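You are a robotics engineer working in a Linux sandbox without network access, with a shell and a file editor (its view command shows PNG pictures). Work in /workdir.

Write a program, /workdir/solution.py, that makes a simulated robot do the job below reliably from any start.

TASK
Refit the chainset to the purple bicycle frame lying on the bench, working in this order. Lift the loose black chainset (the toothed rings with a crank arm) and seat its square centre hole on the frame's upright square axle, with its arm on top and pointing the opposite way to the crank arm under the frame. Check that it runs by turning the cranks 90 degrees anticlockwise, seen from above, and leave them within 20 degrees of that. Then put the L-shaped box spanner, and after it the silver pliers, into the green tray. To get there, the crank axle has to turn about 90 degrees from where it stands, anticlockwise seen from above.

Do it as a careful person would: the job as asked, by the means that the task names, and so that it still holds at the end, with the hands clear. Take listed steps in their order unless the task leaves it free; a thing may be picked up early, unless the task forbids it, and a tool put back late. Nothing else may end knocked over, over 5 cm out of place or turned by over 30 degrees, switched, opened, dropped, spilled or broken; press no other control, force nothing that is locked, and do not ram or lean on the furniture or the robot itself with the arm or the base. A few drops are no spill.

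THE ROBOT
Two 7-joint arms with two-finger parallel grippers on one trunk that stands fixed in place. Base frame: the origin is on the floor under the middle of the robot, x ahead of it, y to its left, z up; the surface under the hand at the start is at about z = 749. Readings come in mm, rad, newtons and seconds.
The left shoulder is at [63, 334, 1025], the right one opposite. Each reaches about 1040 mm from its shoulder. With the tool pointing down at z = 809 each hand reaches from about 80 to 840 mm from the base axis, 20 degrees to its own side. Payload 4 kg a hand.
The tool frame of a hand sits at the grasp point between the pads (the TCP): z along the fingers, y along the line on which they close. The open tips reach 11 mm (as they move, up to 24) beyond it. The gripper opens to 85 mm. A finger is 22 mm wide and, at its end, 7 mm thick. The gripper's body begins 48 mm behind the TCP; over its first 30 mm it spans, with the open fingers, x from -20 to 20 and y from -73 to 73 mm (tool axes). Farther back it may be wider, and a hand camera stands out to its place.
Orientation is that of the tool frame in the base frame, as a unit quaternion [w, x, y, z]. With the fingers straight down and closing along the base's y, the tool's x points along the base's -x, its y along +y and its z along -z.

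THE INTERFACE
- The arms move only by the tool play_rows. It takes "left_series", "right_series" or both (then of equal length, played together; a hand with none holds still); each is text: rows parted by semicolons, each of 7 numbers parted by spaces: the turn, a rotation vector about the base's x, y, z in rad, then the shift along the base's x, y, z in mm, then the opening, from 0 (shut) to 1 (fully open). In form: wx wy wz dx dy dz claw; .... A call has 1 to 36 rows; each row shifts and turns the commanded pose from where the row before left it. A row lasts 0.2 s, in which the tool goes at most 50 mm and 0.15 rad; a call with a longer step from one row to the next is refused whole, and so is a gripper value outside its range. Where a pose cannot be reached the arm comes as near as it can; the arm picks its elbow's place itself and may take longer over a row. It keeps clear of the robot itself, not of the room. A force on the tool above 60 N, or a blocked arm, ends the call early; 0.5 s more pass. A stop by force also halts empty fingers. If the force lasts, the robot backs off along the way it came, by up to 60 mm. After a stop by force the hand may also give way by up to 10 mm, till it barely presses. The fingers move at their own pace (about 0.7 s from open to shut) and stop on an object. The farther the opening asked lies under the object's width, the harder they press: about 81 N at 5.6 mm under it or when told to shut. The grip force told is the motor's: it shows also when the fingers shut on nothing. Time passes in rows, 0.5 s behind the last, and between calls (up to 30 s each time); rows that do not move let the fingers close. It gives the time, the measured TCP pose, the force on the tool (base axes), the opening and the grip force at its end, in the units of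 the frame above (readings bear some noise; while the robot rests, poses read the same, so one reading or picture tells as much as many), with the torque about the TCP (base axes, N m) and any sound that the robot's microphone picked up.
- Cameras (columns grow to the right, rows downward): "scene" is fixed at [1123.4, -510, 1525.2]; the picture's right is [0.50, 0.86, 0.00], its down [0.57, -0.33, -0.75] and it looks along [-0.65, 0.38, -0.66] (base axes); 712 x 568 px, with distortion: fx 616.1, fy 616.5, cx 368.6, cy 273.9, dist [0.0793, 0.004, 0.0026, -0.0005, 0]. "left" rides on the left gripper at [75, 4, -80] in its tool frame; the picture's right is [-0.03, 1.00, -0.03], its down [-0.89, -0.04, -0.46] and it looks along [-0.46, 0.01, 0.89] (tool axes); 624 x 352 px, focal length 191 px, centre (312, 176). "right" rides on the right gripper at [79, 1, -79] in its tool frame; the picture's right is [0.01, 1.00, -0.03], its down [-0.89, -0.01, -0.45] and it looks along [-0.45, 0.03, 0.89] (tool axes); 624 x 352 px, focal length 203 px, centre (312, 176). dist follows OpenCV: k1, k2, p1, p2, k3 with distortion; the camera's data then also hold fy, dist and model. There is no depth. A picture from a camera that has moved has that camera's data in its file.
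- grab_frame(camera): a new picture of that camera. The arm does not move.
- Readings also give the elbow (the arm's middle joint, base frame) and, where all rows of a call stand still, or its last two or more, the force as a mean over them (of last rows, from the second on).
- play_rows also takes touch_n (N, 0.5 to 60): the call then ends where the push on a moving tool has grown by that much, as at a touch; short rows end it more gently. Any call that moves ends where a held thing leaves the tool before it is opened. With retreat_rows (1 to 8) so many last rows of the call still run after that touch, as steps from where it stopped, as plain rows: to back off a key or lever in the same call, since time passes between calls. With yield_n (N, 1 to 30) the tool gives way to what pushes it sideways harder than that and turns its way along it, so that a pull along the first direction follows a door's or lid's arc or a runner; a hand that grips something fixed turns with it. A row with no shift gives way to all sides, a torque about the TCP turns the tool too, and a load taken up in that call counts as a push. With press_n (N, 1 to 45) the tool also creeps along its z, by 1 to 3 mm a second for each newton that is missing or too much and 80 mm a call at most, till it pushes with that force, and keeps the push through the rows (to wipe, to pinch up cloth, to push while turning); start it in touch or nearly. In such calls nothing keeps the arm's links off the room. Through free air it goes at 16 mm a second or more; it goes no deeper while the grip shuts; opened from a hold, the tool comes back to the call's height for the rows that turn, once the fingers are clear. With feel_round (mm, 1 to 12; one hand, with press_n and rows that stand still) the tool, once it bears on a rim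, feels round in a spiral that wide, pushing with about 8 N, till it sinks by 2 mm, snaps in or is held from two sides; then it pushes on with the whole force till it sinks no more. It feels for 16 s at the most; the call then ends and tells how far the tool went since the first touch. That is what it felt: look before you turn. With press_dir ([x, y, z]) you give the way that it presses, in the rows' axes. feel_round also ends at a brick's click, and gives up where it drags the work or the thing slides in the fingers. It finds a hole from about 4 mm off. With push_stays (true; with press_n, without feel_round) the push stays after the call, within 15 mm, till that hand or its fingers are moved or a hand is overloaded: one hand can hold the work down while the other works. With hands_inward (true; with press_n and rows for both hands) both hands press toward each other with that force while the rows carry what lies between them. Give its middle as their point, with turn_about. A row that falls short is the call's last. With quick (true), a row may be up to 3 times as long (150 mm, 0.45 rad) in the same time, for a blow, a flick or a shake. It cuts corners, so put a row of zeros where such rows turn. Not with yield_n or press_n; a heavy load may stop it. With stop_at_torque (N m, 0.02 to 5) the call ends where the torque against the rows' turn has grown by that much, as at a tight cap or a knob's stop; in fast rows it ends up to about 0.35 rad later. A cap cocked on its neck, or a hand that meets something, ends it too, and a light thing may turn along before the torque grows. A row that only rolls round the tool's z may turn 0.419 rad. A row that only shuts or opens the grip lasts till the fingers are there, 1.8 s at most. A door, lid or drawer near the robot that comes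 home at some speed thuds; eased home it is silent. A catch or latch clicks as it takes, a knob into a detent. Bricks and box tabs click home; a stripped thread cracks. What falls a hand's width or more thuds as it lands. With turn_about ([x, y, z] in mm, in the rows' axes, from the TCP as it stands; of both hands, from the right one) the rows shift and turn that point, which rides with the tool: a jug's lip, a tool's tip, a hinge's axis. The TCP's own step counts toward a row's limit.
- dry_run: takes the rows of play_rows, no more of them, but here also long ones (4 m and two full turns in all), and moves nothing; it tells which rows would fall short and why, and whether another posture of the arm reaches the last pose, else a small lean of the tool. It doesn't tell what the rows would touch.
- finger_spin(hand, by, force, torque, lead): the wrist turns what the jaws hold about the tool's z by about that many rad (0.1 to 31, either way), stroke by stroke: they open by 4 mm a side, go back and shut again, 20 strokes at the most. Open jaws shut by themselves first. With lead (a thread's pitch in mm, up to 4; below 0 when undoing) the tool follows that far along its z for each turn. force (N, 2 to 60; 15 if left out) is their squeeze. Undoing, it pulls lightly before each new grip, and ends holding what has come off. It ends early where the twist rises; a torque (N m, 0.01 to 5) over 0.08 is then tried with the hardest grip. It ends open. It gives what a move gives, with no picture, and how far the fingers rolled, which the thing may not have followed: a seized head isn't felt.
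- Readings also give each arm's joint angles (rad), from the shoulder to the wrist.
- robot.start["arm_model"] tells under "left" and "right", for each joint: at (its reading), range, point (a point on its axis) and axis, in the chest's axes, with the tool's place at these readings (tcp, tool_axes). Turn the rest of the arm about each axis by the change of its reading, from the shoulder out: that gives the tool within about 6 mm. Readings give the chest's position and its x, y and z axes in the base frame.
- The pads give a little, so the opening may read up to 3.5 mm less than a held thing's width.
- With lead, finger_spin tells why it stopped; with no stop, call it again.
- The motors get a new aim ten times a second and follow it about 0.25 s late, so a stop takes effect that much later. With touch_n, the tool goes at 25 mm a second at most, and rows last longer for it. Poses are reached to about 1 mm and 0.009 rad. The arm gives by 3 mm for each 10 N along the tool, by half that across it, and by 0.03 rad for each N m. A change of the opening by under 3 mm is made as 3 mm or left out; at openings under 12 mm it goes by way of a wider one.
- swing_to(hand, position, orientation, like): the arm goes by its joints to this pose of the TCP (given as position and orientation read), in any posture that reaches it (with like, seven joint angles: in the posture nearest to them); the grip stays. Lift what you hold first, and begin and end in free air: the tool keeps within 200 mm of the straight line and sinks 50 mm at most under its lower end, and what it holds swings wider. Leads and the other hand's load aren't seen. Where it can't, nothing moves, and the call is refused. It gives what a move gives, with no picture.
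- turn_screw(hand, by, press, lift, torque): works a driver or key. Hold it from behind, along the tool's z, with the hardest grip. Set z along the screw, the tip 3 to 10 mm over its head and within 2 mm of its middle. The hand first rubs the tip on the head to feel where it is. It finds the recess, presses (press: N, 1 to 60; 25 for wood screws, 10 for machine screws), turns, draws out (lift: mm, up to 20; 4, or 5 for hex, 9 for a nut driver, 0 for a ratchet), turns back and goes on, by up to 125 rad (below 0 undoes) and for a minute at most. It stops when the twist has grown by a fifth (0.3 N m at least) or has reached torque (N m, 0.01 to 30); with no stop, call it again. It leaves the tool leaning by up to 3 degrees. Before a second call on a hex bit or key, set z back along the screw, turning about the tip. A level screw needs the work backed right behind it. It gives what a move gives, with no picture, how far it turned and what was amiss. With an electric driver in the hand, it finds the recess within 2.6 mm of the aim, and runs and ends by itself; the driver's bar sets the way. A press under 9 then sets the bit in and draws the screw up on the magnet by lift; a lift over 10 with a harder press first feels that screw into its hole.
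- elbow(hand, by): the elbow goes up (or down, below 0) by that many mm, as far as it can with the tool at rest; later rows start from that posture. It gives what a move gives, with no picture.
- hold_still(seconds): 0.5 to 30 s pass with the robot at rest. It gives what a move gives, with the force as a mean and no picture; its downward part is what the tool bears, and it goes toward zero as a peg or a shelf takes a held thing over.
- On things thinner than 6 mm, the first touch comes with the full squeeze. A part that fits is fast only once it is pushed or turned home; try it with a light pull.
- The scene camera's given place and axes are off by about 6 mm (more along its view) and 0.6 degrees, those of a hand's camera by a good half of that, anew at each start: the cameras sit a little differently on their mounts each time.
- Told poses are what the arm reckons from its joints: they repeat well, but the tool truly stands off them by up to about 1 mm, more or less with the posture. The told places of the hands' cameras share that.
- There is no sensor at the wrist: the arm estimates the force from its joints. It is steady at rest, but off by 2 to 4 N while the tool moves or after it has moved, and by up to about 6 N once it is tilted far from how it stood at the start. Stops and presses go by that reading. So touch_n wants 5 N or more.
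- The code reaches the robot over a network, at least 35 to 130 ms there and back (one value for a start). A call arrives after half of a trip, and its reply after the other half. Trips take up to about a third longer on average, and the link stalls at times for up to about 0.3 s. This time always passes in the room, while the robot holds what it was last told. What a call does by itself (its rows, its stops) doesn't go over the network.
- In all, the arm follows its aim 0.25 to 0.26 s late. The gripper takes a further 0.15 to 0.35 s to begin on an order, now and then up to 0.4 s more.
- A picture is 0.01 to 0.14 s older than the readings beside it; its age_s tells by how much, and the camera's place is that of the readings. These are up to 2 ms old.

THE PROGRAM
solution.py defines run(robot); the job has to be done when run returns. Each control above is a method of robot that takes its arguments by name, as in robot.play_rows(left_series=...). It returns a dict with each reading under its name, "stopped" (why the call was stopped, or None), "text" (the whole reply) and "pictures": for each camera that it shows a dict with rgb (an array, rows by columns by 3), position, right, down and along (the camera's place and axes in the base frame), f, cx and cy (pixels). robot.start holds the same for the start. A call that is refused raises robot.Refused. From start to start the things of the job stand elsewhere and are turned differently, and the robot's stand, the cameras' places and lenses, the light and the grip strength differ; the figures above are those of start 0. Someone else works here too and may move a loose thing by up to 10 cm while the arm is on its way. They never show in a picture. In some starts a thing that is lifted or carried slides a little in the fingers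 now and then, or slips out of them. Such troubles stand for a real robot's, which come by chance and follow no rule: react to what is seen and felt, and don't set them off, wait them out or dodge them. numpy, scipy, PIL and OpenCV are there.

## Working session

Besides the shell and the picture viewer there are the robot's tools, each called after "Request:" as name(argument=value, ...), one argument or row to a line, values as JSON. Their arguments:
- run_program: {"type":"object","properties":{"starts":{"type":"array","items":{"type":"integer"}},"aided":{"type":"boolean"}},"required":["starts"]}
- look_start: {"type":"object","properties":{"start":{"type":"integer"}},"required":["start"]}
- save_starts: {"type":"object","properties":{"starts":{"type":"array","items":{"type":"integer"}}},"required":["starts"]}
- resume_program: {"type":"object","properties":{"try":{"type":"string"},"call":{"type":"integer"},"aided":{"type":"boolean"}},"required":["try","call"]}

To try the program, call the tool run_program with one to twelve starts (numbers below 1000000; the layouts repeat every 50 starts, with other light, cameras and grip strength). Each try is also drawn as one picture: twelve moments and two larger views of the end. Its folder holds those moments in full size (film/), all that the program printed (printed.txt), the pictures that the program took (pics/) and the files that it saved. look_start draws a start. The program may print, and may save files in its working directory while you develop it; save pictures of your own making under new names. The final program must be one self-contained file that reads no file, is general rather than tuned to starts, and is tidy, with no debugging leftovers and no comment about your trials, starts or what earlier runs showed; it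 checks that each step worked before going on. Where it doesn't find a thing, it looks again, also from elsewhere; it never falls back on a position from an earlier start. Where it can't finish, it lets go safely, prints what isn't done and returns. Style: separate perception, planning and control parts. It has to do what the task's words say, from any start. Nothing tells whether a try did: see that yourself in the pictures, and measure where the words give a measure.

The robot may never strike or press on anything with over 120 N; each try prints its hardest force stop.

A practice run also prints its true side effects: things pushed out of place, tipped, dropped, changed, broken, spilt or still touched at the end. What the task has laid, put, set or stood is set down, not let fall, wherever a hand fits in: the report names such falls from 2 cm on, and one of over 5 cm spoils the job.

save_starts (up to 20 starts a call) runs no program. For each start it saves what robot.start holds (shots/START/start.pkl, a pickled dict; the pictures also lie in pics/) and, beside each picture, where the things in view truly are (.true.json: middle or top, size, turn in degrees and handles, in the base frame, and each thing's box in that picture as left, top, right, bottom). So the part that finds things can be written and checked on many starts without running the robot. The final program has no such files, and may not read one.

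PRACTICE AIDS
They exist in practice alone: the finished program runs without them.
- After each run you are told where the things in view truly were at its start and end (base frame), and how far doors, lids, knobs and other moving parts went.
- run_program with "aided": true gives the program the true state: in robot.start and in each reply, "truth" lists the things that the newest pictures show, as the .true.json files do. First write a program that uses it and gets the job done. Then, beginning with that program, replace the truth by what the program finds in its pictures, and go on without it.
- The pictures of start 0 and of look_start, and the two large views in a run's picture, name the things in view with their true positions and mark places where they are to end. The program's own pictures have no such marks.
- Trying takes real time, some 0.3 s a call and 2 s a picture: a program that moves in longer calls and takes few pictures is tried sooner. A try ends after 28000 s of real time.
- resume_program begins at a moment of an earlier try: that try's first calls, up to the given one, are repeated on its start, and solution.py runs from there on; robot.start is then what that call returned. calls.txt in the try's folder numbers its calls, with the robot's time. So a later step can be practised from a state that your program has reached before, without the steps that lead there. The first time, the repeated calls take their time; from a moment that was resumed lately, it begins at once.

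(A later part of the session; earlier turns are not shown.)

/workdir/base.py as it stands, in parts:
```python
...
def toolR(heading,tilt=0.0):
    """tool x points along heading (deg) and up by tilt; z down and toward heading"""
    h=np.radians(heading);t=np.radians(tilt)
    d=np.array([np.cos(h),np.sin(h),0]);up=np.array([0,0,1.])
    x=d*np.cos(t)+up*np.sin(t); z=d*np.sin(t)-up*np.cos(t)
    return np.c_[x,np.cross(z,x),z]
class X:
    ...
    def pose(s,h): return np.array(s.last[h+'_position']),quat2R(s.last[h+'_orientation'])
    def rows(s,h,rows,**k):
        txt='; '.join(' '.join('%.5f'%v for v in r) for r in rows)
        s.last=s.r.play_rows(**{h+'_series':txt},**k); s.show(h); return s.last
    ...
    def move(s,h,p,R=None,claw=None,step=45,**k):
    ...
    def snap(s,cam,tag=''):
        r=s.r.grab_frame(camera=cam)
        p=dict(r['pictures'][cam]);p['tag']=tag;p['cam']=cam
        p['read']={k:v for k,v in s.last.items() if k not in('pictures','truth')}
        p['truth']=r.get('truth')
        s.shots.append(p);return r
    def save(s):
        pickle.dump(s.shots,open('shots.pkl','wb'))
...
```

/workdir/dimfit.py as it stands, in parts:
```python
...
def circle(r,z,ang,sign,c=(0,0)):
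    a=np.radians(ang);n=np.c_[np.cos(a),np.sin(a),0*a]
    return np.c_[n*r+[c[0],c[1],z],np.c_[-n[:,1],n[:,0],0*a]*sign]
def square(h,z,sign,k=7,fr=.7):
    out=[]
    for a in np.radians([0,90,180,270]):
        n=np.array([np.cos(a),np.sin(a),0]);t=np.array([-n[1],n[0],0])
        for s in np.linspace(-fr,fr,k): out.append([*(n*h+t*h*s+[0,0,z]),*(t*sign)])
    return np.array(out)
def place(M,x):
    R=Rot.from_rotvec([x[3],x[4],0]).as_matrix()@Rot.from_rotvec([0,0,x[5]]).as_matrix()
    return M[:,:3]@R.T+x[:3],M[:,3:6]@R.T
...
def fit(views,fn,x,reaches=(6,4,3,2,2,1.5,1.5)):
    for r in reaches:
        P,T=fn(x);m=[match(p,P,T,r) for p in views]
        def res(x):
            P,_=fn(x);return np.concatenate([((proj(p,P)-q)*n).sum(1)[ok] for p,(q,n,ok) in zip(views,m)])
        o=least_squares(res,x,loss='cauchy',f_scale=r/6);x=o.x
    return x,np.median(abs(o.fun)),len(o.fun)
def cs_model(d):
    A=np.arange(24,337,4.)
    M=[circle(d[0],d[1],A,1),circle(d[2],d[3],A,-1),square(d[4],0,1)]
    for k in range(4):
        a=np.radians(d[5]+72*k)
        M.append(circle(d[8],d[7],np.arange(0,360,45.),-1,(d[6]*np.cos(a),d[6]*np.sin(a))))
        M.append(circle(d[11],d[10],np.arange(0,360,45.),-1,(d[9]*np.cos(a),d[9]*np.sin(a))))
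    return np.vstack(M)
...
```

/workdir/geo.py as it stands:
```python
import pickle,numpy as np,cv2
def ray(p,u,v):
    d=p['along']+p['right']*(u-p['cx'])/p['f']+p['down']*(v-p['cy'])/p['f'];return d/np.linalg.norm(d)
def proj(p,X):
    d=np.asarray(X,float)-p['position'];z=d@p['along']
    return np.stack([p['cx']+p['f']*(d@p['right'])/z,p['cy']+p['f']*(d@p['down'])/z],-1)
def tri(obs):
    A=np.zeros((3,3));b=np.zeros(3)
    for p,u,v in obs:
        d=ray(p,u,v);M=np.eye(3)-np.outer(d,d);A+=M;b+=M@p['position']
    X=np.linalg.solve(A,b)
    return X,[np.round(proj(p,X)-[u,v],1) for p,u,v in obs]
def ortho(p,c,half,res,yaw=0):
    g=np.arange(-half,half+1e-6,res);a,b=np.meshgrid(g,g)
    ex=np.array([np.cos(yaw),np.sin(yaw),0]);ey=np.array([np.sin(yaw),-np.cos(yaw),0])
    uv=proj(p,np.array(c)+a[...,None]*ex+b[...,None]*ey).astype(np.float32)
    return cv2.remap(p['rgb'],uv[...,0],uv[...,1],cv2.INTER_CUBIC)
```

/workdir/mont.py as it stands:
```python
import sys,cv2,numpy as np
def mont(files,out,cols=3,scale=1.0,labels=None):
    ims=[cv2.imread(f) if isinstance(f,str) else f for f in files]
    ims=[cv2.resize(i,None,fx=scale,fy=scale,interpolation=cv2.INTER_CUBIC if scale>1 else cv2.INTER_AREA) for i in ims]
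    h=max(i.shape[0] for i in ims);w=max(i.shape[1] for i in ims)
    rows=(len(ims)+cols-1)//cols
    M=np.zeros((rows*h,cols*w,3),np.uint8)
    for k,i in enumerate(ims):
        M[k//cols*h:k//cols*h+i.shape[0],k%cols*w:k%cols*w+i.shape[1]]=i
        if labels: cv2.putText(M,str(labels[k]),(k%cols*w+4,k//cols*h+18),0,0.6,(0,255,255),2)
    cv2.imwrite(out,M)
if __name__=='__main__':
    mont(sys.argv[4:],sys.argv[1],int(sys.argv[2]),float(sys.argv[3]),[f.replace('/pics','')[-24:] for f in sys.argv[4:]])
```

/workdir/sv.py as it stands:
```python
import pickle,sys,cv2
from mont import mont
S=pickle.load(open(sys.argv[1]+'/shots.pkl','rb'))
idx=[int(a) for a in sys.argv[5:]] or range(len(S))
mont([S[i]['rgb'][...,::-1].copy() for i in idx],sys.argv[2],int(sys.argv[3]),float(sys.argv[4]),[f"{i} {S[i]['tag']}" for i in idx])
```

View /workdir/runs/005_start0/film.png

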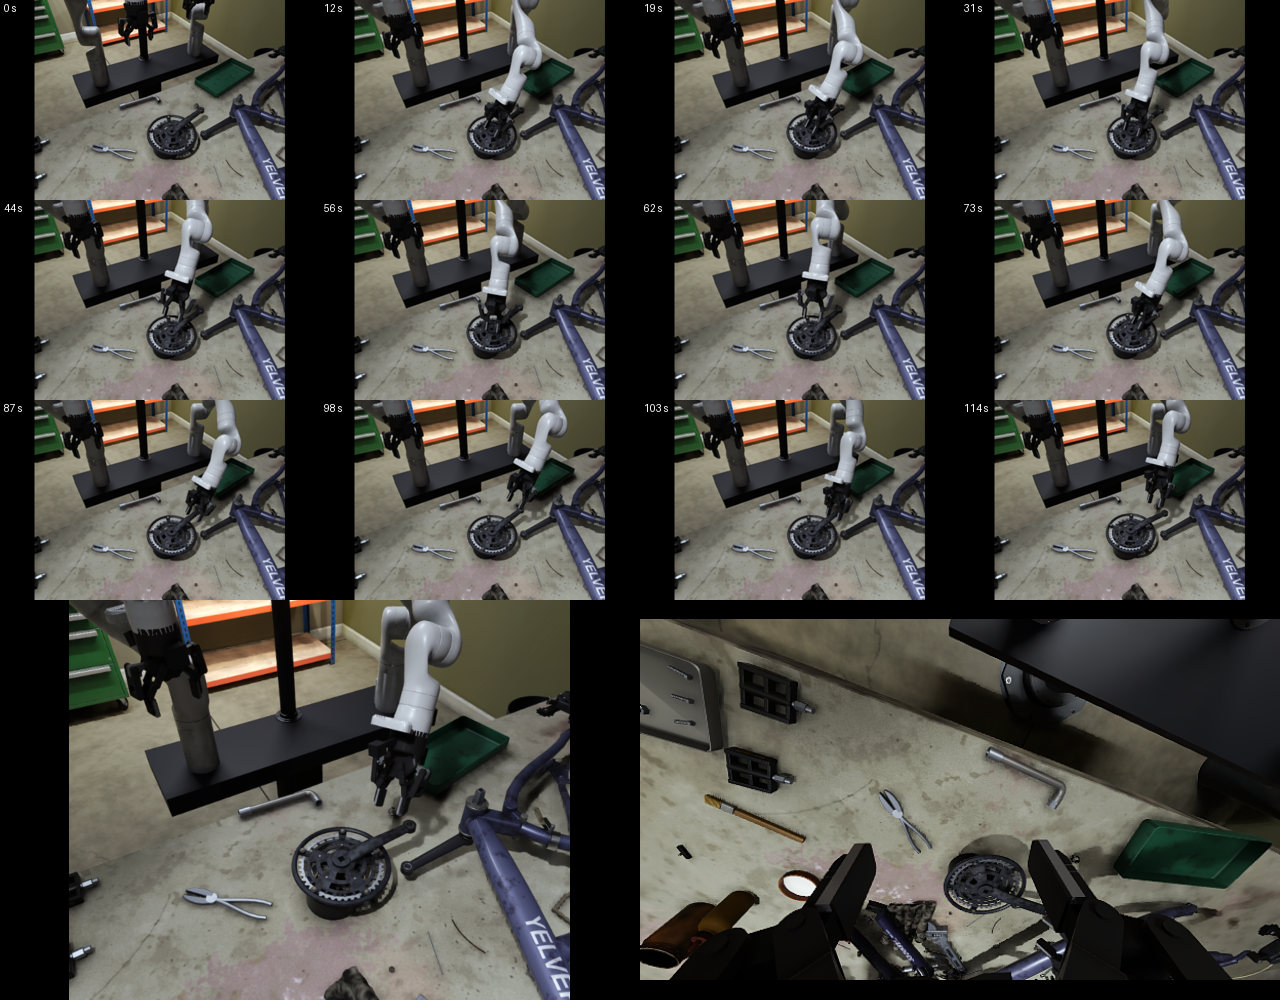

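```bash
cd /workdir && cat > e4.py <<'E'
D=[101.3,-11,92.4,-15.6,6.125,59.2,48.1,-11.2,2.28,87.2,-7.15,3.57]
MC=cs_model(D)
def ax_model(d):
    A=np.arange(0,360,10.)
    return np.vstack([square(d[0],0,1),square(d[1],0,-1),circle(d[2],d[3],A,-1),circle(d[4],d[5],A,1,(d[6],0)),circle(d[7],d[8],A[(A<130)|(A>230)],1,(d[6],0))])
MA=ax_model([4.05,5.72,22.5,-35.1,6.3,-143.2,162.8,15.6,-145.6])
def run(robot):
    np.set_printoptions(precision=2,suppress=True,linewidth=160)
    x=X(robot)
    def still(h,k=2,**kw): return x.rows(h,[[0]*6+[x.claw[h]]]*k,**kw)
    def pic(tag): x.snap('left',tag);return dict(x.shots[-1])
    x.move('right',[380,-350,1000],toolR(200,0))
    phi=15;tilt=30
    RA=toolR(-90+phi,tilt);ax=np.array([690,84,940.]);V=[]
    for off in ([-60,20,50],[0,20,90],[0,0,40]):
        x.move('left',ax+off,RA);still('left',1);V.append(pic('axle'))
    xa,e,n=fit(V,lambda x:place(MA,np.r_[x[:3],0,0,x[3]]),np.r_[692.1,87.1,935.4,-np.pi/2],(3,2,2,1.5));print('axle',xa,np.degrees(xa[3]),e,n)
    for v in V:
        print(fit([v],lambda x:place(MA[:56],np.r_[x[:2],xa[2],0,0,xa[3]]),xa[:2],(2,1.5)))
    a=np.radians(99.3);hub=np.array([636.3,-205.6,830.])
    R=toolR(np.degrees(a)+180+phi,tilt)
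    g=hub-(R[:,2]*22.6-R[:,0]*11)
    x.move('left',g+[0,0,130],R,claw=0.62)
    x.move('left',g+[0,0,3],R)
    x.move('left',g+[0,0,-25],R,step=2,touch_n=6)
    x.rows('left',[[0,0,0,0,0,2.5,.62]])
    x.claw['left']=0;still('left',2)
    def cs(x0,tag):
        p=pic(tag);c,e,n=fit([p],lambda x:place(MC,x),x0,(8,6,4,3,2,2,1.5));print('chainset',tag,c[:3],np.degrees(c[3:]),'to axle',c[:3]-xa[:3],e,n);return c
    def RR(c):return Rot.from_rotvec([c[3],c[4],0]).as_matrix()@Rot.from_rotvec([0,0,c[5]]).as_matrix()
    c=cs(np.r_[638.75,-202.5,825.7,0,0,a],'shut')
    def delta(c,h):
        p,R=x.pose('left');Q=Rot.from_rotvec([0,0,xa[3]+np.pi]).as_matrix()@RR(c).T
        return xa[:3]+[0,0,h]+Q@(p-c[:3]),Q@R
    P,R=delta(c,60)
    x.rows('left',[[0,0,0,0,0,10,0]]*3+[[0,0,0,0,0,20,0]]*7)
    x.move('left',P,R,step=25);still('left')
    for h,h2 in ((60,42),(42,40)):
        c=cs(np.r_[xa[:3]+[0,0,h],0,0,xa[3]+np.pi],'over');x.move('left',*delta(c,h2));still('left',1)
    c=cs(c,'over')
    for k in range(10):
        p0=x.pose('left')[0]
        r=x.rows('left',[[0,0,0,0,0,-2.5,0]]*2,touch_n=8)
        c[:3]+=x.pose('left')[0]-p0;c=cs(c,'down')
        if r['stopped']:break
    for f in (15,30,42):
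        p0=x.pose('left')[0]
        r=still('left',10,press_n=f,press_dir=[0,0,-1]);print({k:v for k,v in r.items() if not k.startswith(('left_','right_','chest','text'))})
        c[:3]+=x.pose('left')[0]-p0;c=cs(c,'press')
    x.snap('scene')
    p0=x.pose('left')[0]
    w=np.radians(90)/18
    r=x.rows('left',[[0,0,w,0,0,0,0]]*18+[[0]*7]*2,turn_about=list(np.r_[690,84,940]-p0))
    pic('turned');x.snap('scene')
    x.claw['left']=.62;still('left',2)
    x.rows('left',[[0,0,0,0,0,20,.62]]*4);still('left',1)
    c[5]+=np.pi/2;cs(c,'end')
    x.save()
E
(cat base.py; sed -n '1,12p' geo.py; sed '/^if __name__/,$d;/^from geo/d' dimfit.py; cat e4.py) > solution.py
```

```text
(no output)
```

Request:
run_program(
  starts=[0],
  aided=true,
)

```text
start 0: the program ran to its end; ended at 61 s after 58 calls; force stops 0; side effects: none; picture: runs/006_start0/film.png
truly, at the start (base frame, mm): crank axle middle [690.0, 44.0, 816.0], turned to 0.0 degrees (shut 0.0, open 360.0); box spanner middle [355.0, -220.0, 762.0], turned -94.0 degrees; tool tray middle [400.0, 300.0, 769.0], turned 100.0 degrees; pliers middle [551.0, -436.0, 754.0], turned 141.0 degrees; chainset middle [628.0, -167.0, 823.0], turned -75.0 degrees; crank bolt middle [512.0, 17.0, 761.0], turned -86.0 degrees; duct tape middle [646.0, -235.0, 773.0], turned -75.0 degrees
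truly, at the end (base frame, mm): crank axle middle [730.0, 88.0, 816.0], turned to 95.7 degrees (shut 0.0, open 360.0); box spanner middle [355.0, -220.0, 762.0], turned -94.0 degrees; tool tray middle [400.0, 300.0, 769.0], turned 100.0 degrees; pliers middle [551.0, -436.0, 754.0], turned 141.0 degrees; chainset middle [650.0, 80.0, 933.0], turned 6.0 degrees; swing arm middle [698.0, 326.0, 852.0], turned to -0.0 degrees (shut 0.0, open 4.0); crank bolt middle [512.0, 17.0, 761.0], turned -86.0 degrees; pliers handle middle [549.0, -444.0, 754.0], turned to -0.0 degrees (shut -6.0, open 32.0); rear cable middle [955.0, 201.0, 881.0]; bicycle frame middle [949.0, 84.0, 861.0], turned -90.0 degrees; front cable middle [945.0, 243.0, 881.0]; ninth length of chain middle [890.0, 158.0, 753.0], turned to -0.0 degrees (shut -100.0, open 100.0); wire offcut middle [856.0, -55.0, 751.0], turned -107.0 degrees; tenth length of chain middle [914.0, 135.0, 753.0], turned to -0.0 degrees (shut -100.0, open 100.0); eighth length of chain middle [887.0, 208.0, 753.0], turned to 0.0 degrees (shut -100.0, open 100.0); eleventh length of chain middle [938.0, 161.0, 753.0], turned to 0.0 degrees (shut -100.0, open 100.0)
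truly, parts that move: crank axle turns from 0 (shut) to 360 (open) degrees: 0 at the start, 0 to 95.7 on the way, 95.7 at the end; pliers handle turns from -6 (shut) to 32 (open) degrees: -0 at the start, -0 to -0 on the way, -0 at the end; spare pedal platform turns from 0 (shut) to 360 (open) degrees: 0 at the start, 0 to 0 on the way, 0 at the end; swing arm turns from 0 (shut) to 4 (open) degrees: -0 at the start, -0 to -0 on the way, -0 at the end; ninth length of chain turns from -100 (shut) to 100 (open) degrees: -0 at the start, -0 to -0 on the way, -0 at the end; eighth length of chain turns from -100 (shut) to 100 (open) degrees: 0 at the start, 0 to 0 on the way, 0 at the end; tenth length of chain turns from -100 (shut) to 100 (open) degrees: -0 at the start, -0 to -0 on the way, -0 at the end; eleventh length of chain turns from -100 (shut) to 100 (open) degrees: 0 at the start, 0 to 0 on the way, 0 at the end
th of chain', 'centre': [890.0, 158.0, 753.0], 'moves': 'turns', 'axis': [0.0, 0.0, 1.0], 'pivot': [884.0, 182.0, 753.0], 'now': -0.0, 'shut_open': [-100.0, 100.0]}, {'name': 'rear cable', 'centre': [955.0, 201.0, 881.0], 'corners': [[1059.0, 98.0, 868.0], [823.0, 261.0, 903.0], [823.0, 261.0, 903.0], [1059.0, 98.0, 868.0]], 'top_z': 904.0}, {'name': 'bicycle frame', 'centre': [949.0, 84.0, 861.0], 'size': [540.0, 561.0, 79.0], 'yaw': -90.0, 'tilt': 0, 'foot_top_z': [821.0, 901.0]}, {'name': 'wire offcut', 'centre': [856.0, -55.0, 751.0], 'size': [33.0, 79.0, 5.0], 'yaw': -107.0, 'tilt': 0, 'foot_top_z': [748.0, 754.0]}, {'name': 'tenth length of chain', 'centre': [914.0, 135.0, 753.0], 'moves': 'turns', 'axis': [0.0, 0.0, 1.0], 'pivot': [895.0, 134.0, 753.0], 'now': -0.0, 'shut_open': [-100.0, 100.0]}, {'name': 'eighth length of chain', 'centre': [887.0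, 208.0, 753.0], 'moves': 'turns', 'axis': [0.0, 0.0, 1.0], 'pivot': [890.0, 233.0, 753.0], 'now': 0.0, 'shut_open': [-100.0, 100.0]}, {'name': 'front cable', 'centre': [945.0, 243.0, 881.0], 'corners': [[1002.0, 214.0, 884.0], [861.0, 252.0, 886.0], [861.0, 252.0, 886.0], [1008.0, 193.0, 887.0]], 'top_z': 887.0}, {'name': 'pliers handle', 'centre': [549.0, -444.0, 754.0], 'moves': 'turns', 'axis': [0.0, 0.0, -1.0], 'pivot': [531.0, -460.0, 755.0], 'now': -0.0, 'shut_open': [-6.0, 32.0]}, {'name': 'eleventh length of chain', 'centre': [938.0, 161.0, 753.0], 'moves': 'turns', 'axis': [0.0, 0.0, 1.0], 'pivot': [934.0, 137.0, 753.0], 'now': 0.0, 'shut_open': [-100.0, 100.0]}], 'pictures': {}}
chainset press [691.17  87.59 936.46] [ 0.37  0.18 89.72] to axle [-0.25 -0.1   1.3 ] 0.12016303822045497 168
t 55.2 left [686.5, 82.9, 956.4] [-0.036, 0.955, 0.132, 0.264] F [-15.7, 4.1, 39.5] T [0.25, 0.54, -0.16] op 36.8 78.4 q [1.072, 0.894, 1.103, 1.321, -0.607, 0.869, -0.351] None []
t 58.0 left [686.6, 82.9, 956.6] [-0.036, 0.955, 0.132, 0.263] F [-0.6, 1.3, 0.6] T [-0.15, -0.04, -0.2] op 53.1 0.0 q [1.072, 0.888, 1.098, 1.323, -0.6, 0.869, -0.354] None []
t 60.2 left [686.6, 82.4, 1004.5] [-0.037, 0.957, 0.132, 0.254] F [0.5, 2.1, 1.3] T [-0.25, 0.08, -0.28] op 53.1 0.0 q [1.047, 0.843, 1.115, 1.21, -0.546, 1.011, -0.382] None []
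t 61.0 left [686.7, 82.5, 1004.6] [-0.037, 0.958, 0.132, 0.253] F [0.6, 1.9, 1.2] T [-0.23, 0.07, -0.27] op 53.1 0.0 q [1.047, 0.843, 1.115, 1.21, -0.546, 1.011, -0.382] None []
chainset end [686.2   84.58 936.18] [  0.     0.43 180.06] to axle [-5.22 -3.12  1.02] 0.12359129814737657 160
```

```bash
cd /workdir && sed 's/ q \[[^]]*\]//' runs/006_start0/printed.txt | cut -c1-200 | tail -n +12; python3 sv.py runs/006_start0 v/a.png 3 1 2 4 6 8 10 -5 -4 -3 -1
```

```text
axle [691.42  87.7  935.16  -1.57] -89.98354183971604 0.17257408835434046 381
(array([691.2 ,  87.45]), np.float64(0.19796792008201108), 56)
(array([691.38,  87.67]), np.float64(0.27732745616589477), 56)
(array([691.45,  87.86]), np.float64(0.1998827074734299), 56)
move to [ 635.6 -204.   985.1]
t 12.9 left [635.9, -203.2, 984.9] [0.142, 0.811, -0.524, 0.218] F [-2.0, 0.0, -1.6] T [-0.12, -0.28, 0.09] op 53.1 0.2 None []
move to [ 635.6 -204.   858.1]
t 14.1 left [636.7, -204.7, 860.8] [0.143, 0.81, -0.524, 0.222] F [1.5, 0.4, 0.0] T [-0.08, 0.11, -0.17] op 53.1 0.1 None []
move to [ 635.6 -204.   830.1]
t 17.1 left [635.1, -203.6, 843.9] [0.14, 0.813, -0.522, 0.218] F [0.4, 0.6, 1.0] T [-0.01, 0.01, -0.03] op 53.1 0.4 stopped in row 12 (left hand): the force on the tool changed by as much as was aske
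t 17.9 left [634.6, -204.7, 846.1] [0.14, 0.813, -0.522, 0.218] F [-1.3, 1.5, 0.6] T [-0.15, -0.14, -0.06] op 53.1 0.0 None []
t 20.0 left [635.4, -203.6, 846.6] [0.136, 0.812, -0.524, 0.217] F [3.3, 0.1, 0.1] T [0.11, -0.07, -0.19] op 36.8 77.8 None []
chainset shut [ 636.99 -202.56  826.35] [ 0.09  0.15 98.58] to axle [ -54.43 -290.26 -108.81] 0.08922435861874012 189
t 23.1 left [634.8, -204.4, 1016.6] [0.139, 0.812, -0.523, 0.216] F [-0.2, 2.6, -8.2] T [-0.4, -0.03, -0.14] op 36.8 78.4 None []
move to [ 689.6   86.9 1015.4]
t 26.8 left [690.2, 87.5, 1016.2] [0.149, 0.773, -0.581, 0.207] F [-0.6, 2.3, -9.4] T [-0.39, -0.11, -0.04] op 36.8 77.8 None []
t 27.8 left [690.1, 87.4, 1016.1] [0.149, 0.773, -0.581, 0.207] F [-0.7, 2.1, -9.5] T [-0.38, -0.12, -0.03] op 36.8 77.8 None []
chainset over [692.14  88.21 995.81] [ 0.48 -0.08 90.33] to axle [ 0.72  0.51 60.65] 0.10062226941908722 172
move to [689.4  87.1 997.5]
t 28.9 left [688.9, 86.5, 997.8] [0.154, 0.769, -0.584, 0.21] F [-0.5, 1.8, -8.8] T [-0.4, -0.01, 0.0] op 36.8 78.1 None []
t 29.7 left [689.0, 86.8, 997.1] [0.154, 0.769, -0.584, 0.211] F [-0.9, 0.9, -8.6] T [-0.24, -0.2, 0.04] op 36.8 78.3 None []
chainset over [691.41  87.16 976.98] [-0.34 -0.14 89.83] to axle [-0.01 -0.54 41.82] 0.10781236878868879 175
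move to [689.1  87.2 995.3]
t 30.6 left [689.6, 87.1, 995.0] [0.152, 0.77, -0.585, 0.205] F [-0.5, 0.3, -8.9] T [-0.14, -0.17, -0.03] op 36.8 77.9 None []
t 31.4 left [689.0, 86.8, 995.2] [0.151, 0.77, -0.584, 0.206] F [-0.5, 1.2, -9.1] T [-0.23, -0.12, 0.02] op 36.8 77.7 None []
chainset over [691.17  87.68 975.05] [ 0.22  0.07 89.86] to axle [-0.25 -0.01 39.89] 0.10477614971661578 176
t 32.6 left [689.7, 87.0, 990.7] [0.152, 0.77, -0.585, 0.206] F [0.0, 0.5, -9.3] T [-0.17, -0.08, -0.09] op 36.8 77.8 None []
chainset down [691.81  87.66 970.14] [ 0.23  0.06 89.81] to axle [ 0.39 -0.04 34.98] 0.10113150995050417 176
t 33.7 left [689.4, 86.7, 985.4] [0.152, 0.77, -0.585, 0.206] F [0.7, 1.8, -10.2] T [-0.33, -0.03, -0.16] op 36.8 78.3 None []
chainset down [691.64  87.65 964.97] [ 0.26  0.04 89.85] to axle [ 0.22 -0.04 29.81] 0.11224755862293904 174
t 34.8 left [688.9, 87.3, 979.9] [0.153, 0.77, -0.584, 0.206] F [0.1, 1.6, -8.2] T [-0.05, 0.0, -0.12] op 36.8 78.2 None []
chainset down [691.2   87.92 959.94] [ 0.14  0.09 89.86] to axle [-0.22  0.22 24.78] 0.1016063829358439 182
t 36.0 left [689.2, 86.9, 975.7] [0.152, 0.77, -0.585, 0.205] F [-0.2, 1.3, -9.9] T [-0.19, 0.11, -0.11] op 36.8 77.9 None []
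chainset down [691.26  87.65 955.57] [ 0.18  0.14 89.82] to axle [-0.16 -0.05 20.41] 0.11093795885655053 183
t 37.1 left [689.1, 86.9, 970.6] [0.152, 0.77, -0.585, 0.205] F [-0.5, 2.1, -7.2] T [0.0, 0.01, -0.13] op 36.8 78.4 None []
chainset down [691.15  87.83 950.36] [ 0.18  0.11 89.8 ] to axle [-0.27  0.13 15.2 ] 0.10314436712734085 183
t 38.3 left [689.1, 86.8, 965.4] [0.151, 0.77, -0.585, 0.205] F [-0.6, 2.1, -8.1] T [0.01, 0.02, -0.03] op 36.8 77.9 None []
chainset down [691.19  87.54 945.1 ] [ 0.24  0.13 89.83] to axle [-0.23 -0.16  9.94] 0.11240060948763256 184
t 39.4 left [689.0, 86.7, 960.1] [0.151, 0.77, -0.585, 0.205] F [-0.6, 1.4, -8.5] T [0.1, 0.11, 0.06] op 36.8 78.2 None []
chainset down [691.25  87.53 939.63] [ 0.29  0.12 89.8 ] to axle [-0.17 -0.16  4.47] 0.13203773571695995 179
t 40.6 left [689.2, 86.8, 958.2] [0.151, 0.77, -0.585, 0.204] F [-1.8, 2.4, -4.6] T [-0.14, 0.23, -0.03] op 36.8 77.7 None []
chainset down [691.34  87.47 937.76] [ 0.34  0.23 89.71] to axle [-0.08 -0.22  2.6 ] 0.12055281219048146 177
t 42.1 left [689.1, 86.9, 958.2] [0.151, 0.77, -0.585, 0.204] F [0.3, 1.4, -4.1] T [-0.11, 0.16, -0.02] op 36.8 77.8 stopped in row 2 (left hand): the force on the tool changed by as much as was asked
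chainset down [691.3   87.58 937.75] [ 0.33  0.19 89.82] to axle [-0.12 -0.11  2.59] 0.11944421047556122 176
t 44.8 left [689.2, 86.8, 958.1] [0.152, 0.77, -0.585, 0.204] F [-2.0, 3.1, 6.6] T [-0.09, 0.45, -0.05] op 36.8 78.0 None []
{'stopped': None, 'time_s': 44.8, "left joints allow a turn about the tool's z of": [2.443, -4.712], 'truth': [{'name': 'crank axle', 'centre': [694.0, 44.0, 816.0], 'handles': [[703.0, -49.0, 790.0]]
chainset press [691.1   87.75 937.81] [ 0.36  0.16 89.78] to axle [-0.32  0.05  2.65] 0.13848523984403555 175
t 47.6 left [689.1, 87.0, 956.8] [0.154, 0.769, -0.585, 0.207] F [-4.7, 6.9, 22.4] T [-0.28, 1.24, -0.16] op 36.8 78.3 None []
{'stopped': None, 'time_s': 47.6, "left joints allow a turn about the tool's z of": [2.443, -4.712], 'heard': 'snap', 'truth': [{'name': 'crank axle', 'centre': [694.0, 44.0, 816.0], 'handles': [[703.
chainset press [691.41  87.4  936.47] [ 0.39  0.19 89.77] to axle [-0.01 -0.3   1.31] 0.11075861148063806 169
t 50.3 left [689.1, 87.1, 956.8] [0.155, 0.768, -0.585, 0.21] F [-7.9, 7.2, 33.4] T [-0.26, 1.18, -0.11] op 36.8 78.7 None []
{'stopped': None, 'time_s': 50.3, "left joints allow a turn about the tool's z of": [2.443, -4.712], 'truth': [{'name': 'crank axle', 'centre': [694.0, 44.0, 816.0], 'handles': [[703.0, -49.0, 790.0]]
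chainset press [691.17  87.59 936.46] [ 0.37  0.18 89.72] to axle [-0.25 -0.1   1.3 ] 0.12016303822045497 168
t 55.2 left [686.5, 82.9, 956.4] [-0.036, 0.955, 0.132, 0.264] F [-15.7, 4.1, 39.5] T [0.25, 0.54, -0.16] op 36.8 78.4 None []
t 58.0 left [686.6, 82.9, 956.6] [-0.036, 0.955, 0.132, 0.263] F [-0.6, 1.3, 0.6] T [-0.15, -0.04, -0.2] op 53.1 0.0 None []
t 60.2 left [686.6, 82.4, 1004.5] [-0.037, 0.957, 0.132, 0.254] F [0.5, 2.1, 1.3] T [-0.25, 0.08, -0.28] op 53.1 0.0 None []
t 61.0 left [686.7, 82.5, 1004.6] [-0.037, 0.958, 0.132, 0.253] F [0.6, 1.9, 1.2] T [-0.23, 0.07, -0.27] op 53.1 0.0 None []
chainset end [686.2   84.58 936.18] [  0.     0.43 180.06] to axle [-5.22 -3.12  1.02] 0.12359129814737657 160
```

View /workdir/v/a.png

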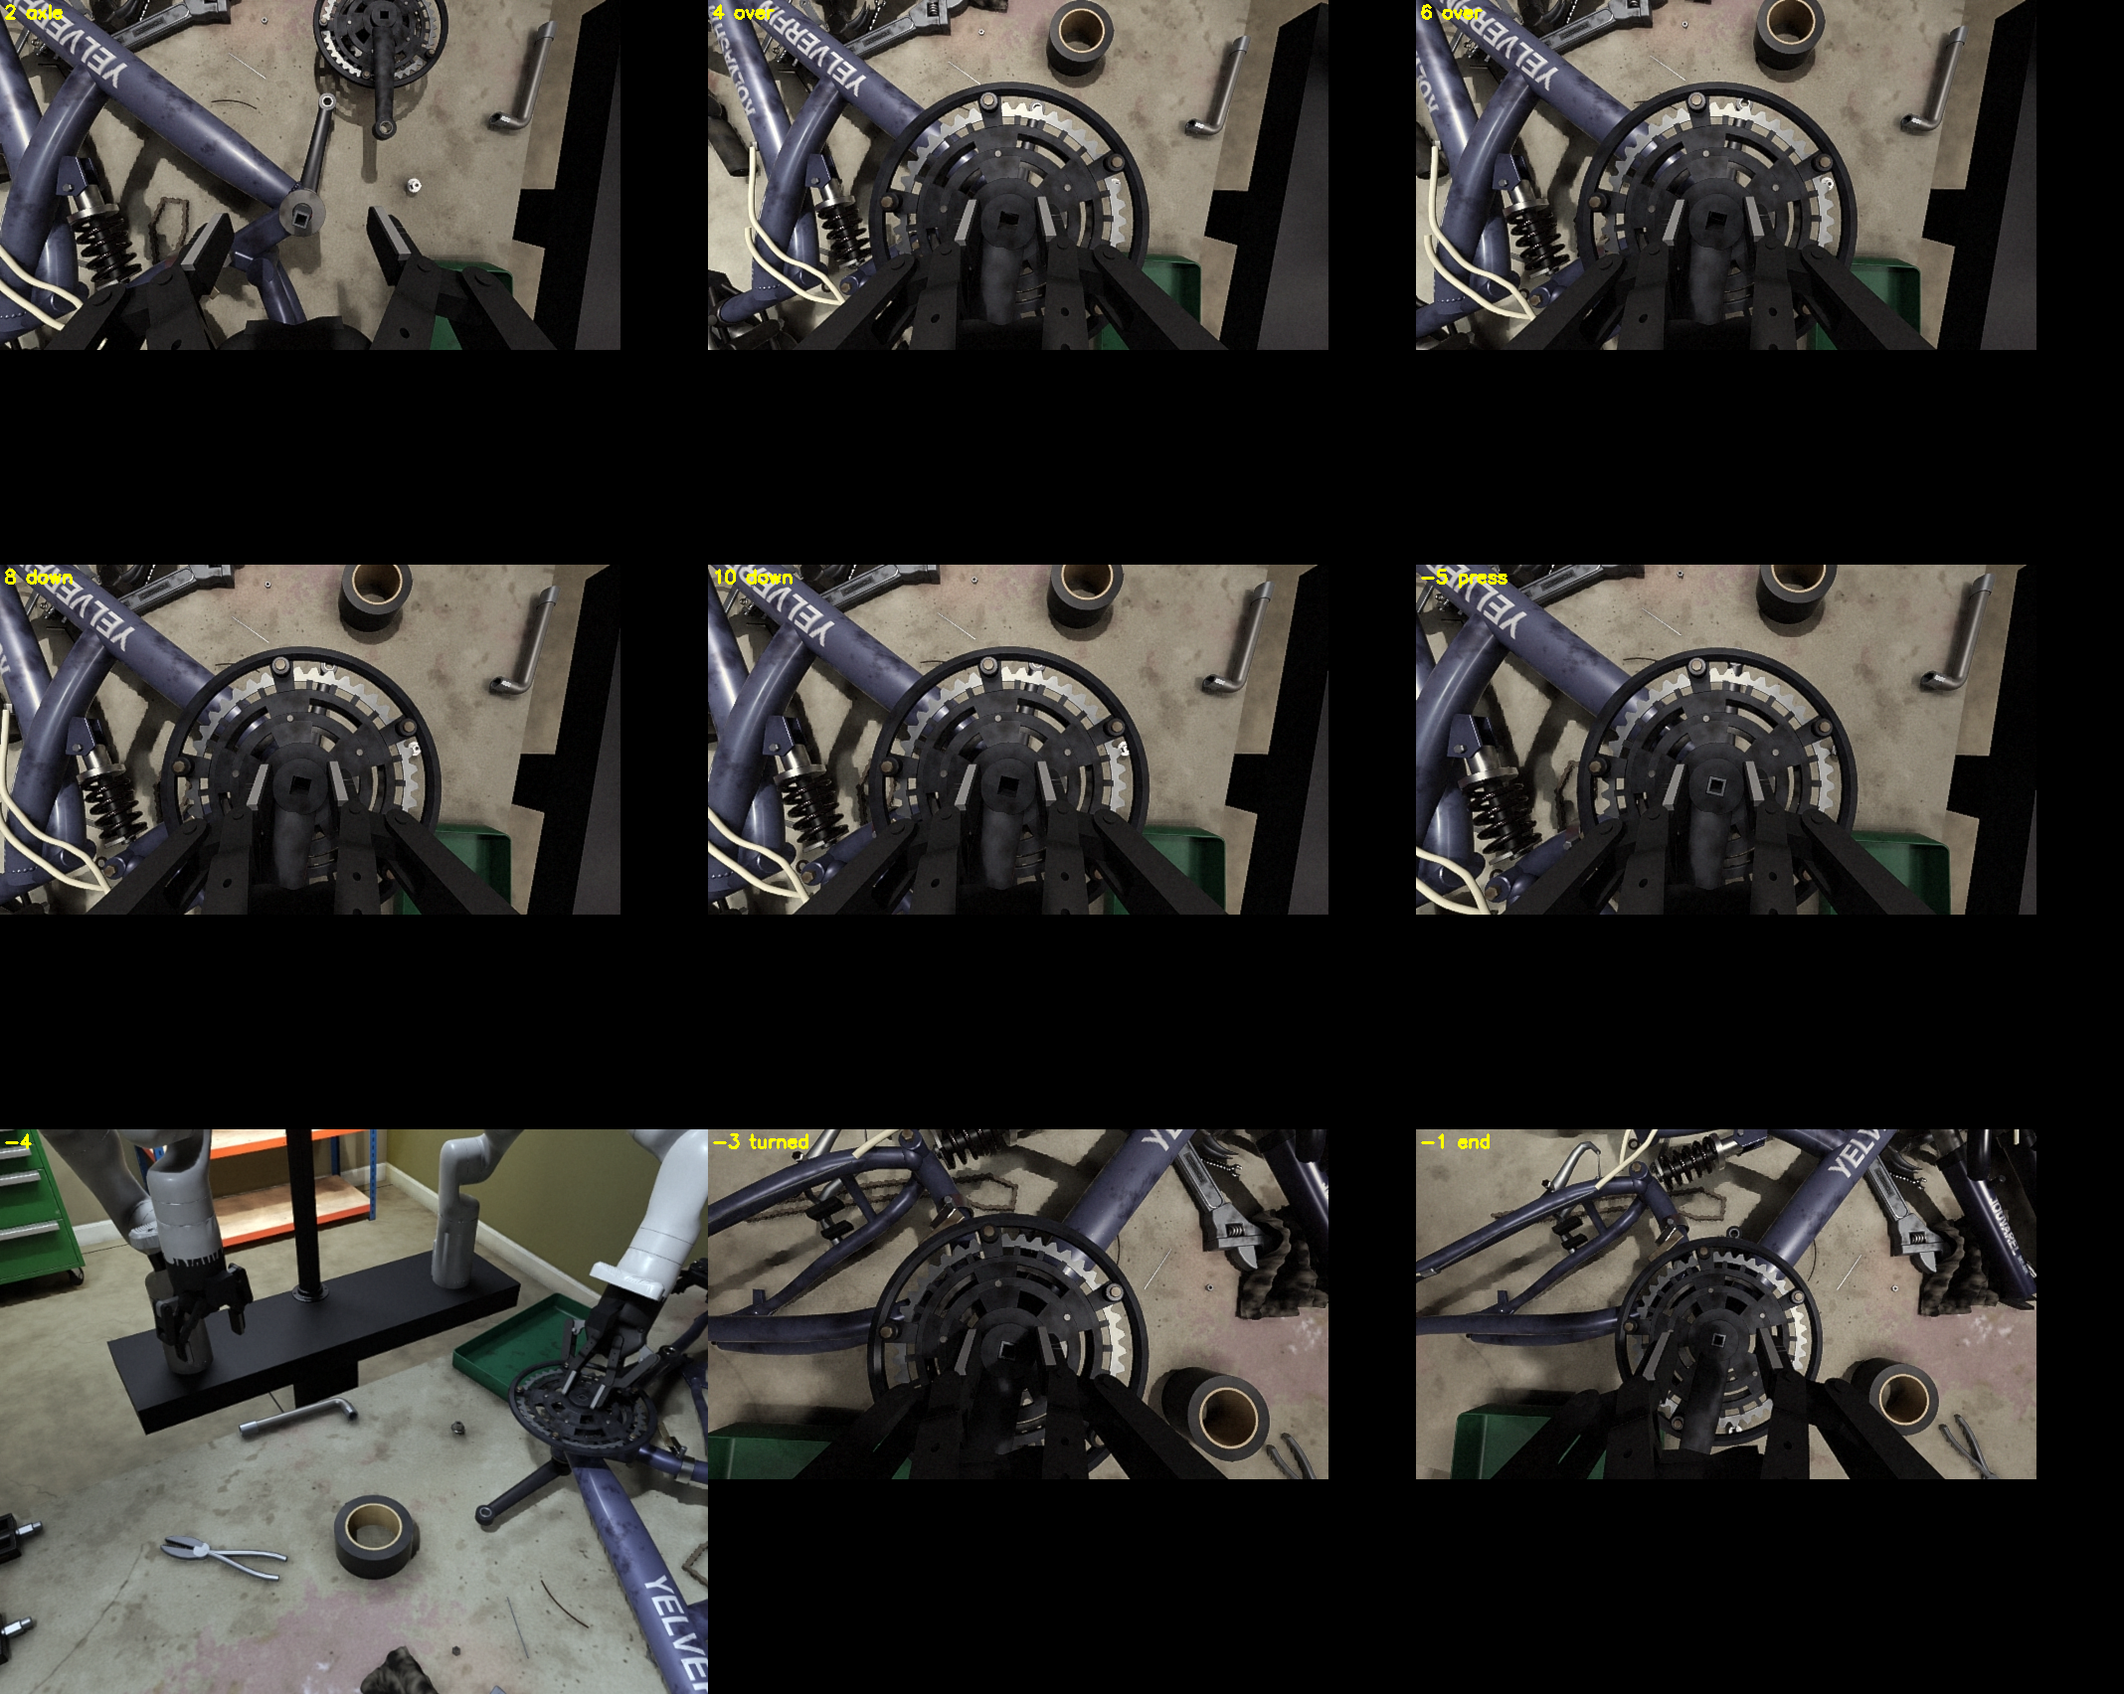

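```bash
cd /workdir && python3 - <<'E'
import pickle
for run in ('006','004'):
  S=pickle.load(open(f'runs/{run}_start0/shots.pkl','rb'))
  for p in S:
    T={t['name']:t for t in p['truth']}
    print(p['tag'],p['read']['time_s'],p['read']['left_position'],T.get('crank axle',{}).get('now'),T.get('chainset',{}).get('yaw'),T.get('chainset',{}).get('foot_top_z'))
from geo import *
from mont import mont
S=pickle.load(open('runs/006_start0/shots.pkl','rb'))
g=lambda im:(255*(im[...,::-1]/255.)**0.5).astype(np.uint8)
mont([g(ortho(S[i],[691.4,87.7,935.2],15,.1)) for i in (0,1,2,4,5,6,7,8,12,13,14,17)],'v/a.png',6)
E
```

```text
axle 6.0 [629.5, 103.6, 989.7] 0.0 -75.0 [797.0, 848.0]
axle 7.8 [690.4, 104.6, 1030.2] 0.0 -75.0 [797.0, 848.0]
axle 9.7 [689.2, 83.9, 979.8] 0.0 -75.0 [797.0, 848.0]
shut 20.0 [635.4, -203.6, 846.6] None None None
over 27.8 [690.1, 87.4, 1016.1] 0.0 -84.0 [966.0, 1018.0]
over 29.7 [689.0, 86.8, 997.1] 0.0 -84.0 [945.0, 1001.0]
over 31.4 [689.0, 86.8, 995.2] 0.0 -84.0 [945.0, 997.0]
down 32.6 [689.7, 87.0, 990.7] 0.0 -84.0 [941.0, 992.0]
down 33.7 [689.4, 86.7, 985.4] 0.0 -84.0 [935.0, 987.0]
down 34.8 [688.9, 87.3, 979.9] 0.0 -84.0 [930.0, 982.0]
down 36.0 [689.2, 86.9, 975.7] 0.0 -84.0 [926.0, 978.0]
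down 37.1 [689.1, 86.9, 970.6] 1.2 -84.0 [921.0, 973.0]
down 38.3 [689.1, 86.8, 965.4] 3.0 -84.0 [916.0, 967.0]
down 39.4 [689.0, 86.7, 960.1] 4.8 -84.0 [910.0, 962.0]
down 40.6 [689.2, 86.8, 958.2] 5.3 -84.0 [909.0, 960.0]
down 42.1 [689.1, 86.9, 958.2] 5.4 -84.0 [909.0, 960.0]
press 44.8 [689.2, 86.8, 958.1] 5.4 -84.0 [909.0, 960.0]
press 47.6 [689.1, 87.0, 956.8] 5.5 -84.0 [907.0, 959.0]
press 50.3 [689.1, 87.1, 956.8] 5.4 -84.0 [907.0, 959.0]
 50.3 [689.1, 87.1, 956.8] 5.4 -84.0 [907.0, 959.0]
turned 55.2 [686.5, 82.9, 956.4] 95.7 6.0 [907.0, 959.0]
 55.2 [686.5, 82.9, 956.4] 95.7 6.0 [907.0, 959.0]
end 61.0 [686.7, 82.5, 1004.6] 95.7 6.0 [907.0, 959.0]
above 8.0 [626.1, -147.6, 922.7] 0.0 -75.0 [797.0, 848.0]
touch 12.7 [626.7, -146.9, 845.0] 0.0 -75.0 [797.0, 848.0]
shut 17.4 [626.9, -146.7, 849.8] 0.0 -75.0 [797.0, 848.0]
lift 21.2 [626.4, -147.9, 890.0] 0.0 -75.0 [837.0, 889.0]
lift 21.2 [626.4, -147.9, 890.0] 0.0 -75.0 [837.0, 889.0]
held 27.0 [626.4, -147.9, 889.9] 0.0 -75.0 [837.0, 889.0]
above 48.9 [623.8, -147.7, 922.3] 0.0 -75.0 [797.0, 848.0]
touch 53.0 [624.7, -147.6, 849.4] 0.0 -75.0 [797.0, 848.0]
shut 57.3 [623.4, -147.8, 854.1] 0.0 -76.0 [797.0, 848.0]
lift 60.3 [624.4, -148.1, 895.1] 4.4 -61.0 [699.0, 892.0]
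lift 60.3 [624.4, -148.1, 895.1] 4.4 -61.0 [699.0, 892.0]
held 66.0 [624.4, -148.1, 895.2] 4.4 -61.0 [699.0, 892.0]
```

View /workdir/v/a.png

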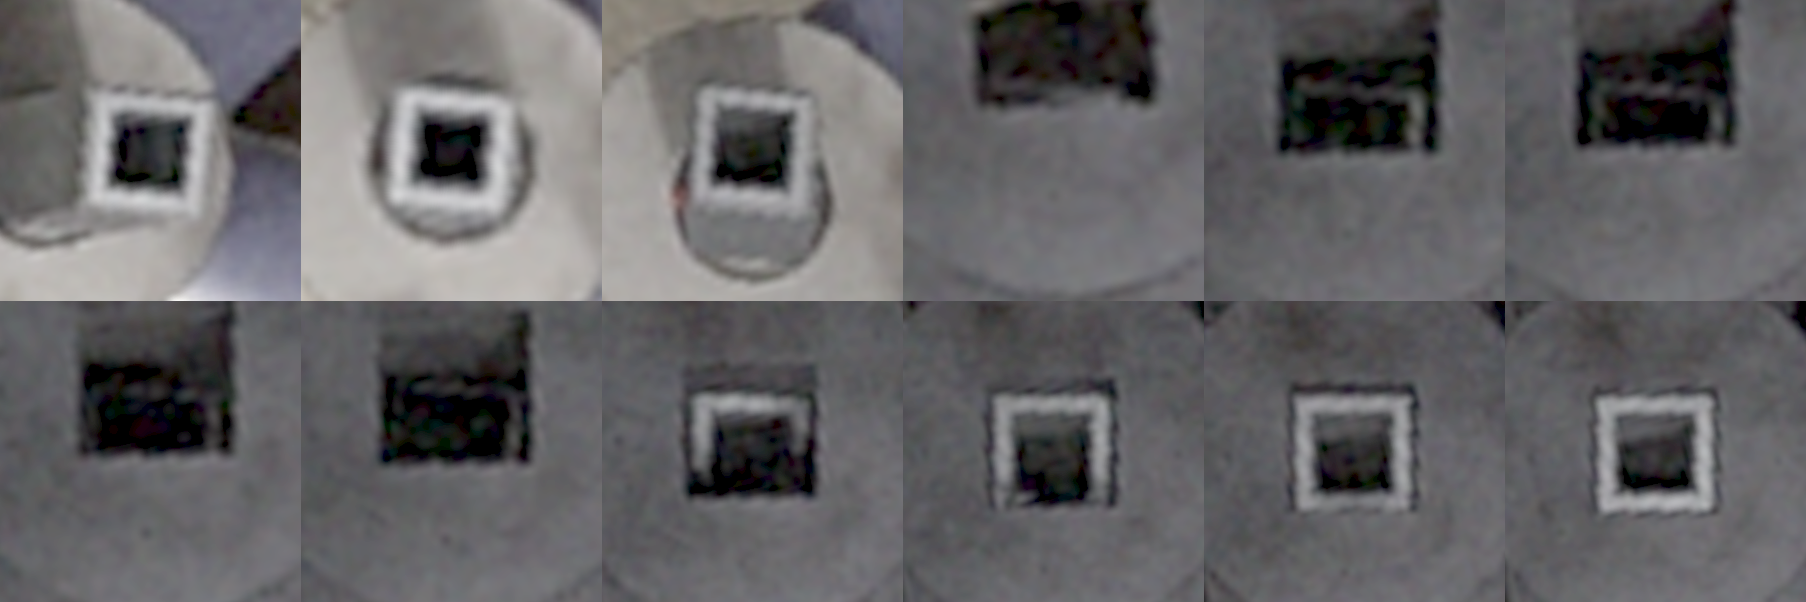

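```bash
cd /workdir && python3 - <<'E'
from dimfit import *
from mont import mont
np.set_printoptions(precision=2,suppress=True,linewidth=160)
S=pickle.load(open('runs/006_start0/shots.pkl','rb'))
S3=pickle.load(open('runs/003_start0/shots.pkl','rb'))
def m(d):return np.vstack([square(d[0],0,1),square(d[1],0,-1)])
for p in S[:3]+S3[:5]+[S[14],S[17]]:
    x,e,n=fit([dict(p)],lambda x:place(m(x[3:]),np.r_[x[:2],935.2,0,0,x[2]]),np.r_[691.7,87.4,0,4,5.8],(2,2,1.5,1.5))
    print(p['tag'],x,np.degrees(x[2]),e,n)
for p in S3[7:12]:
    x,e,n=fit([dict(p)],lambda x:place(square(x[3],0,1),np.r_[x[:2],825.7,0,0,x[2]]),np.r_[638.8,-202.7,1.73,6.1],(2,2,1.5,1.5))
    print(p['tag'],x,np.degrees(x[2]),e,n)
g=lambda im:(255*(im[...,::-1]/255.)**0.6).astype(np.uint8)
mont([g(ortho(S[i],[691.4,-20,792],100,.33)) for i in (2,6,17)],'v/a.png',6)
E
```

```text
axle [691.23  87.45  -0.09   3.92   5.75] -5.192101345382496 0.07739895098916255 56
axle [691.39  87.68  -0.09   3.81   5.93] -5.049751933128938 0.06598412597997869 56
axle [691.44  87.84  -0.08   4.02   5.75] -4.7040577970082476 0.09990725536670218 56
axle [692.47  87.38  -0.08   3.82   5.76] -4.708295430989595 0.15763166504694348 56
axle [692.26  87.13  -0.08   3.97   5.62] -4.500079374509149 0.13054441404319148 56
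axle [691.96  87.19  -0.09   4.07   5.65] -5.226569435397181 0.13932111898965482 56
axle [692.35  87.23  -0.09   4.06   5.67] -5.313157067157548 0.10159149733918033 55
axle [692.39  86.96  -0.09   4.07   5.4 ] -4.938815532580091 0.10649655272262377 37
down [691.25  87.58   0.01   4.1    5.59] 0.8316064140584171 0.08351622287444183 56
press [691.39  87.51   0.01   4.07   5.6 ] 0.5072448557286464 0.07944331309325967 56
cs [ 638.46 -202.32    1.74    6.24] 99.93482761208595 0.10238135577461162 28
cs [ 638.71 -202.47    1.73    6.2 ] 99.17258706526421 0.19182179988596895 28
cs [ 638.91 -202.8     1.7     6.13] 97.26795679299661 0.11095502621452172 28
cs [ 638.53 -202.66    1.72    6.14] 98.74562102637053 0.1305470523226845 28
cs [ 638.86 -202.8     1.72    6.15] 98.27889527512446 0.08163800406628563 28
```

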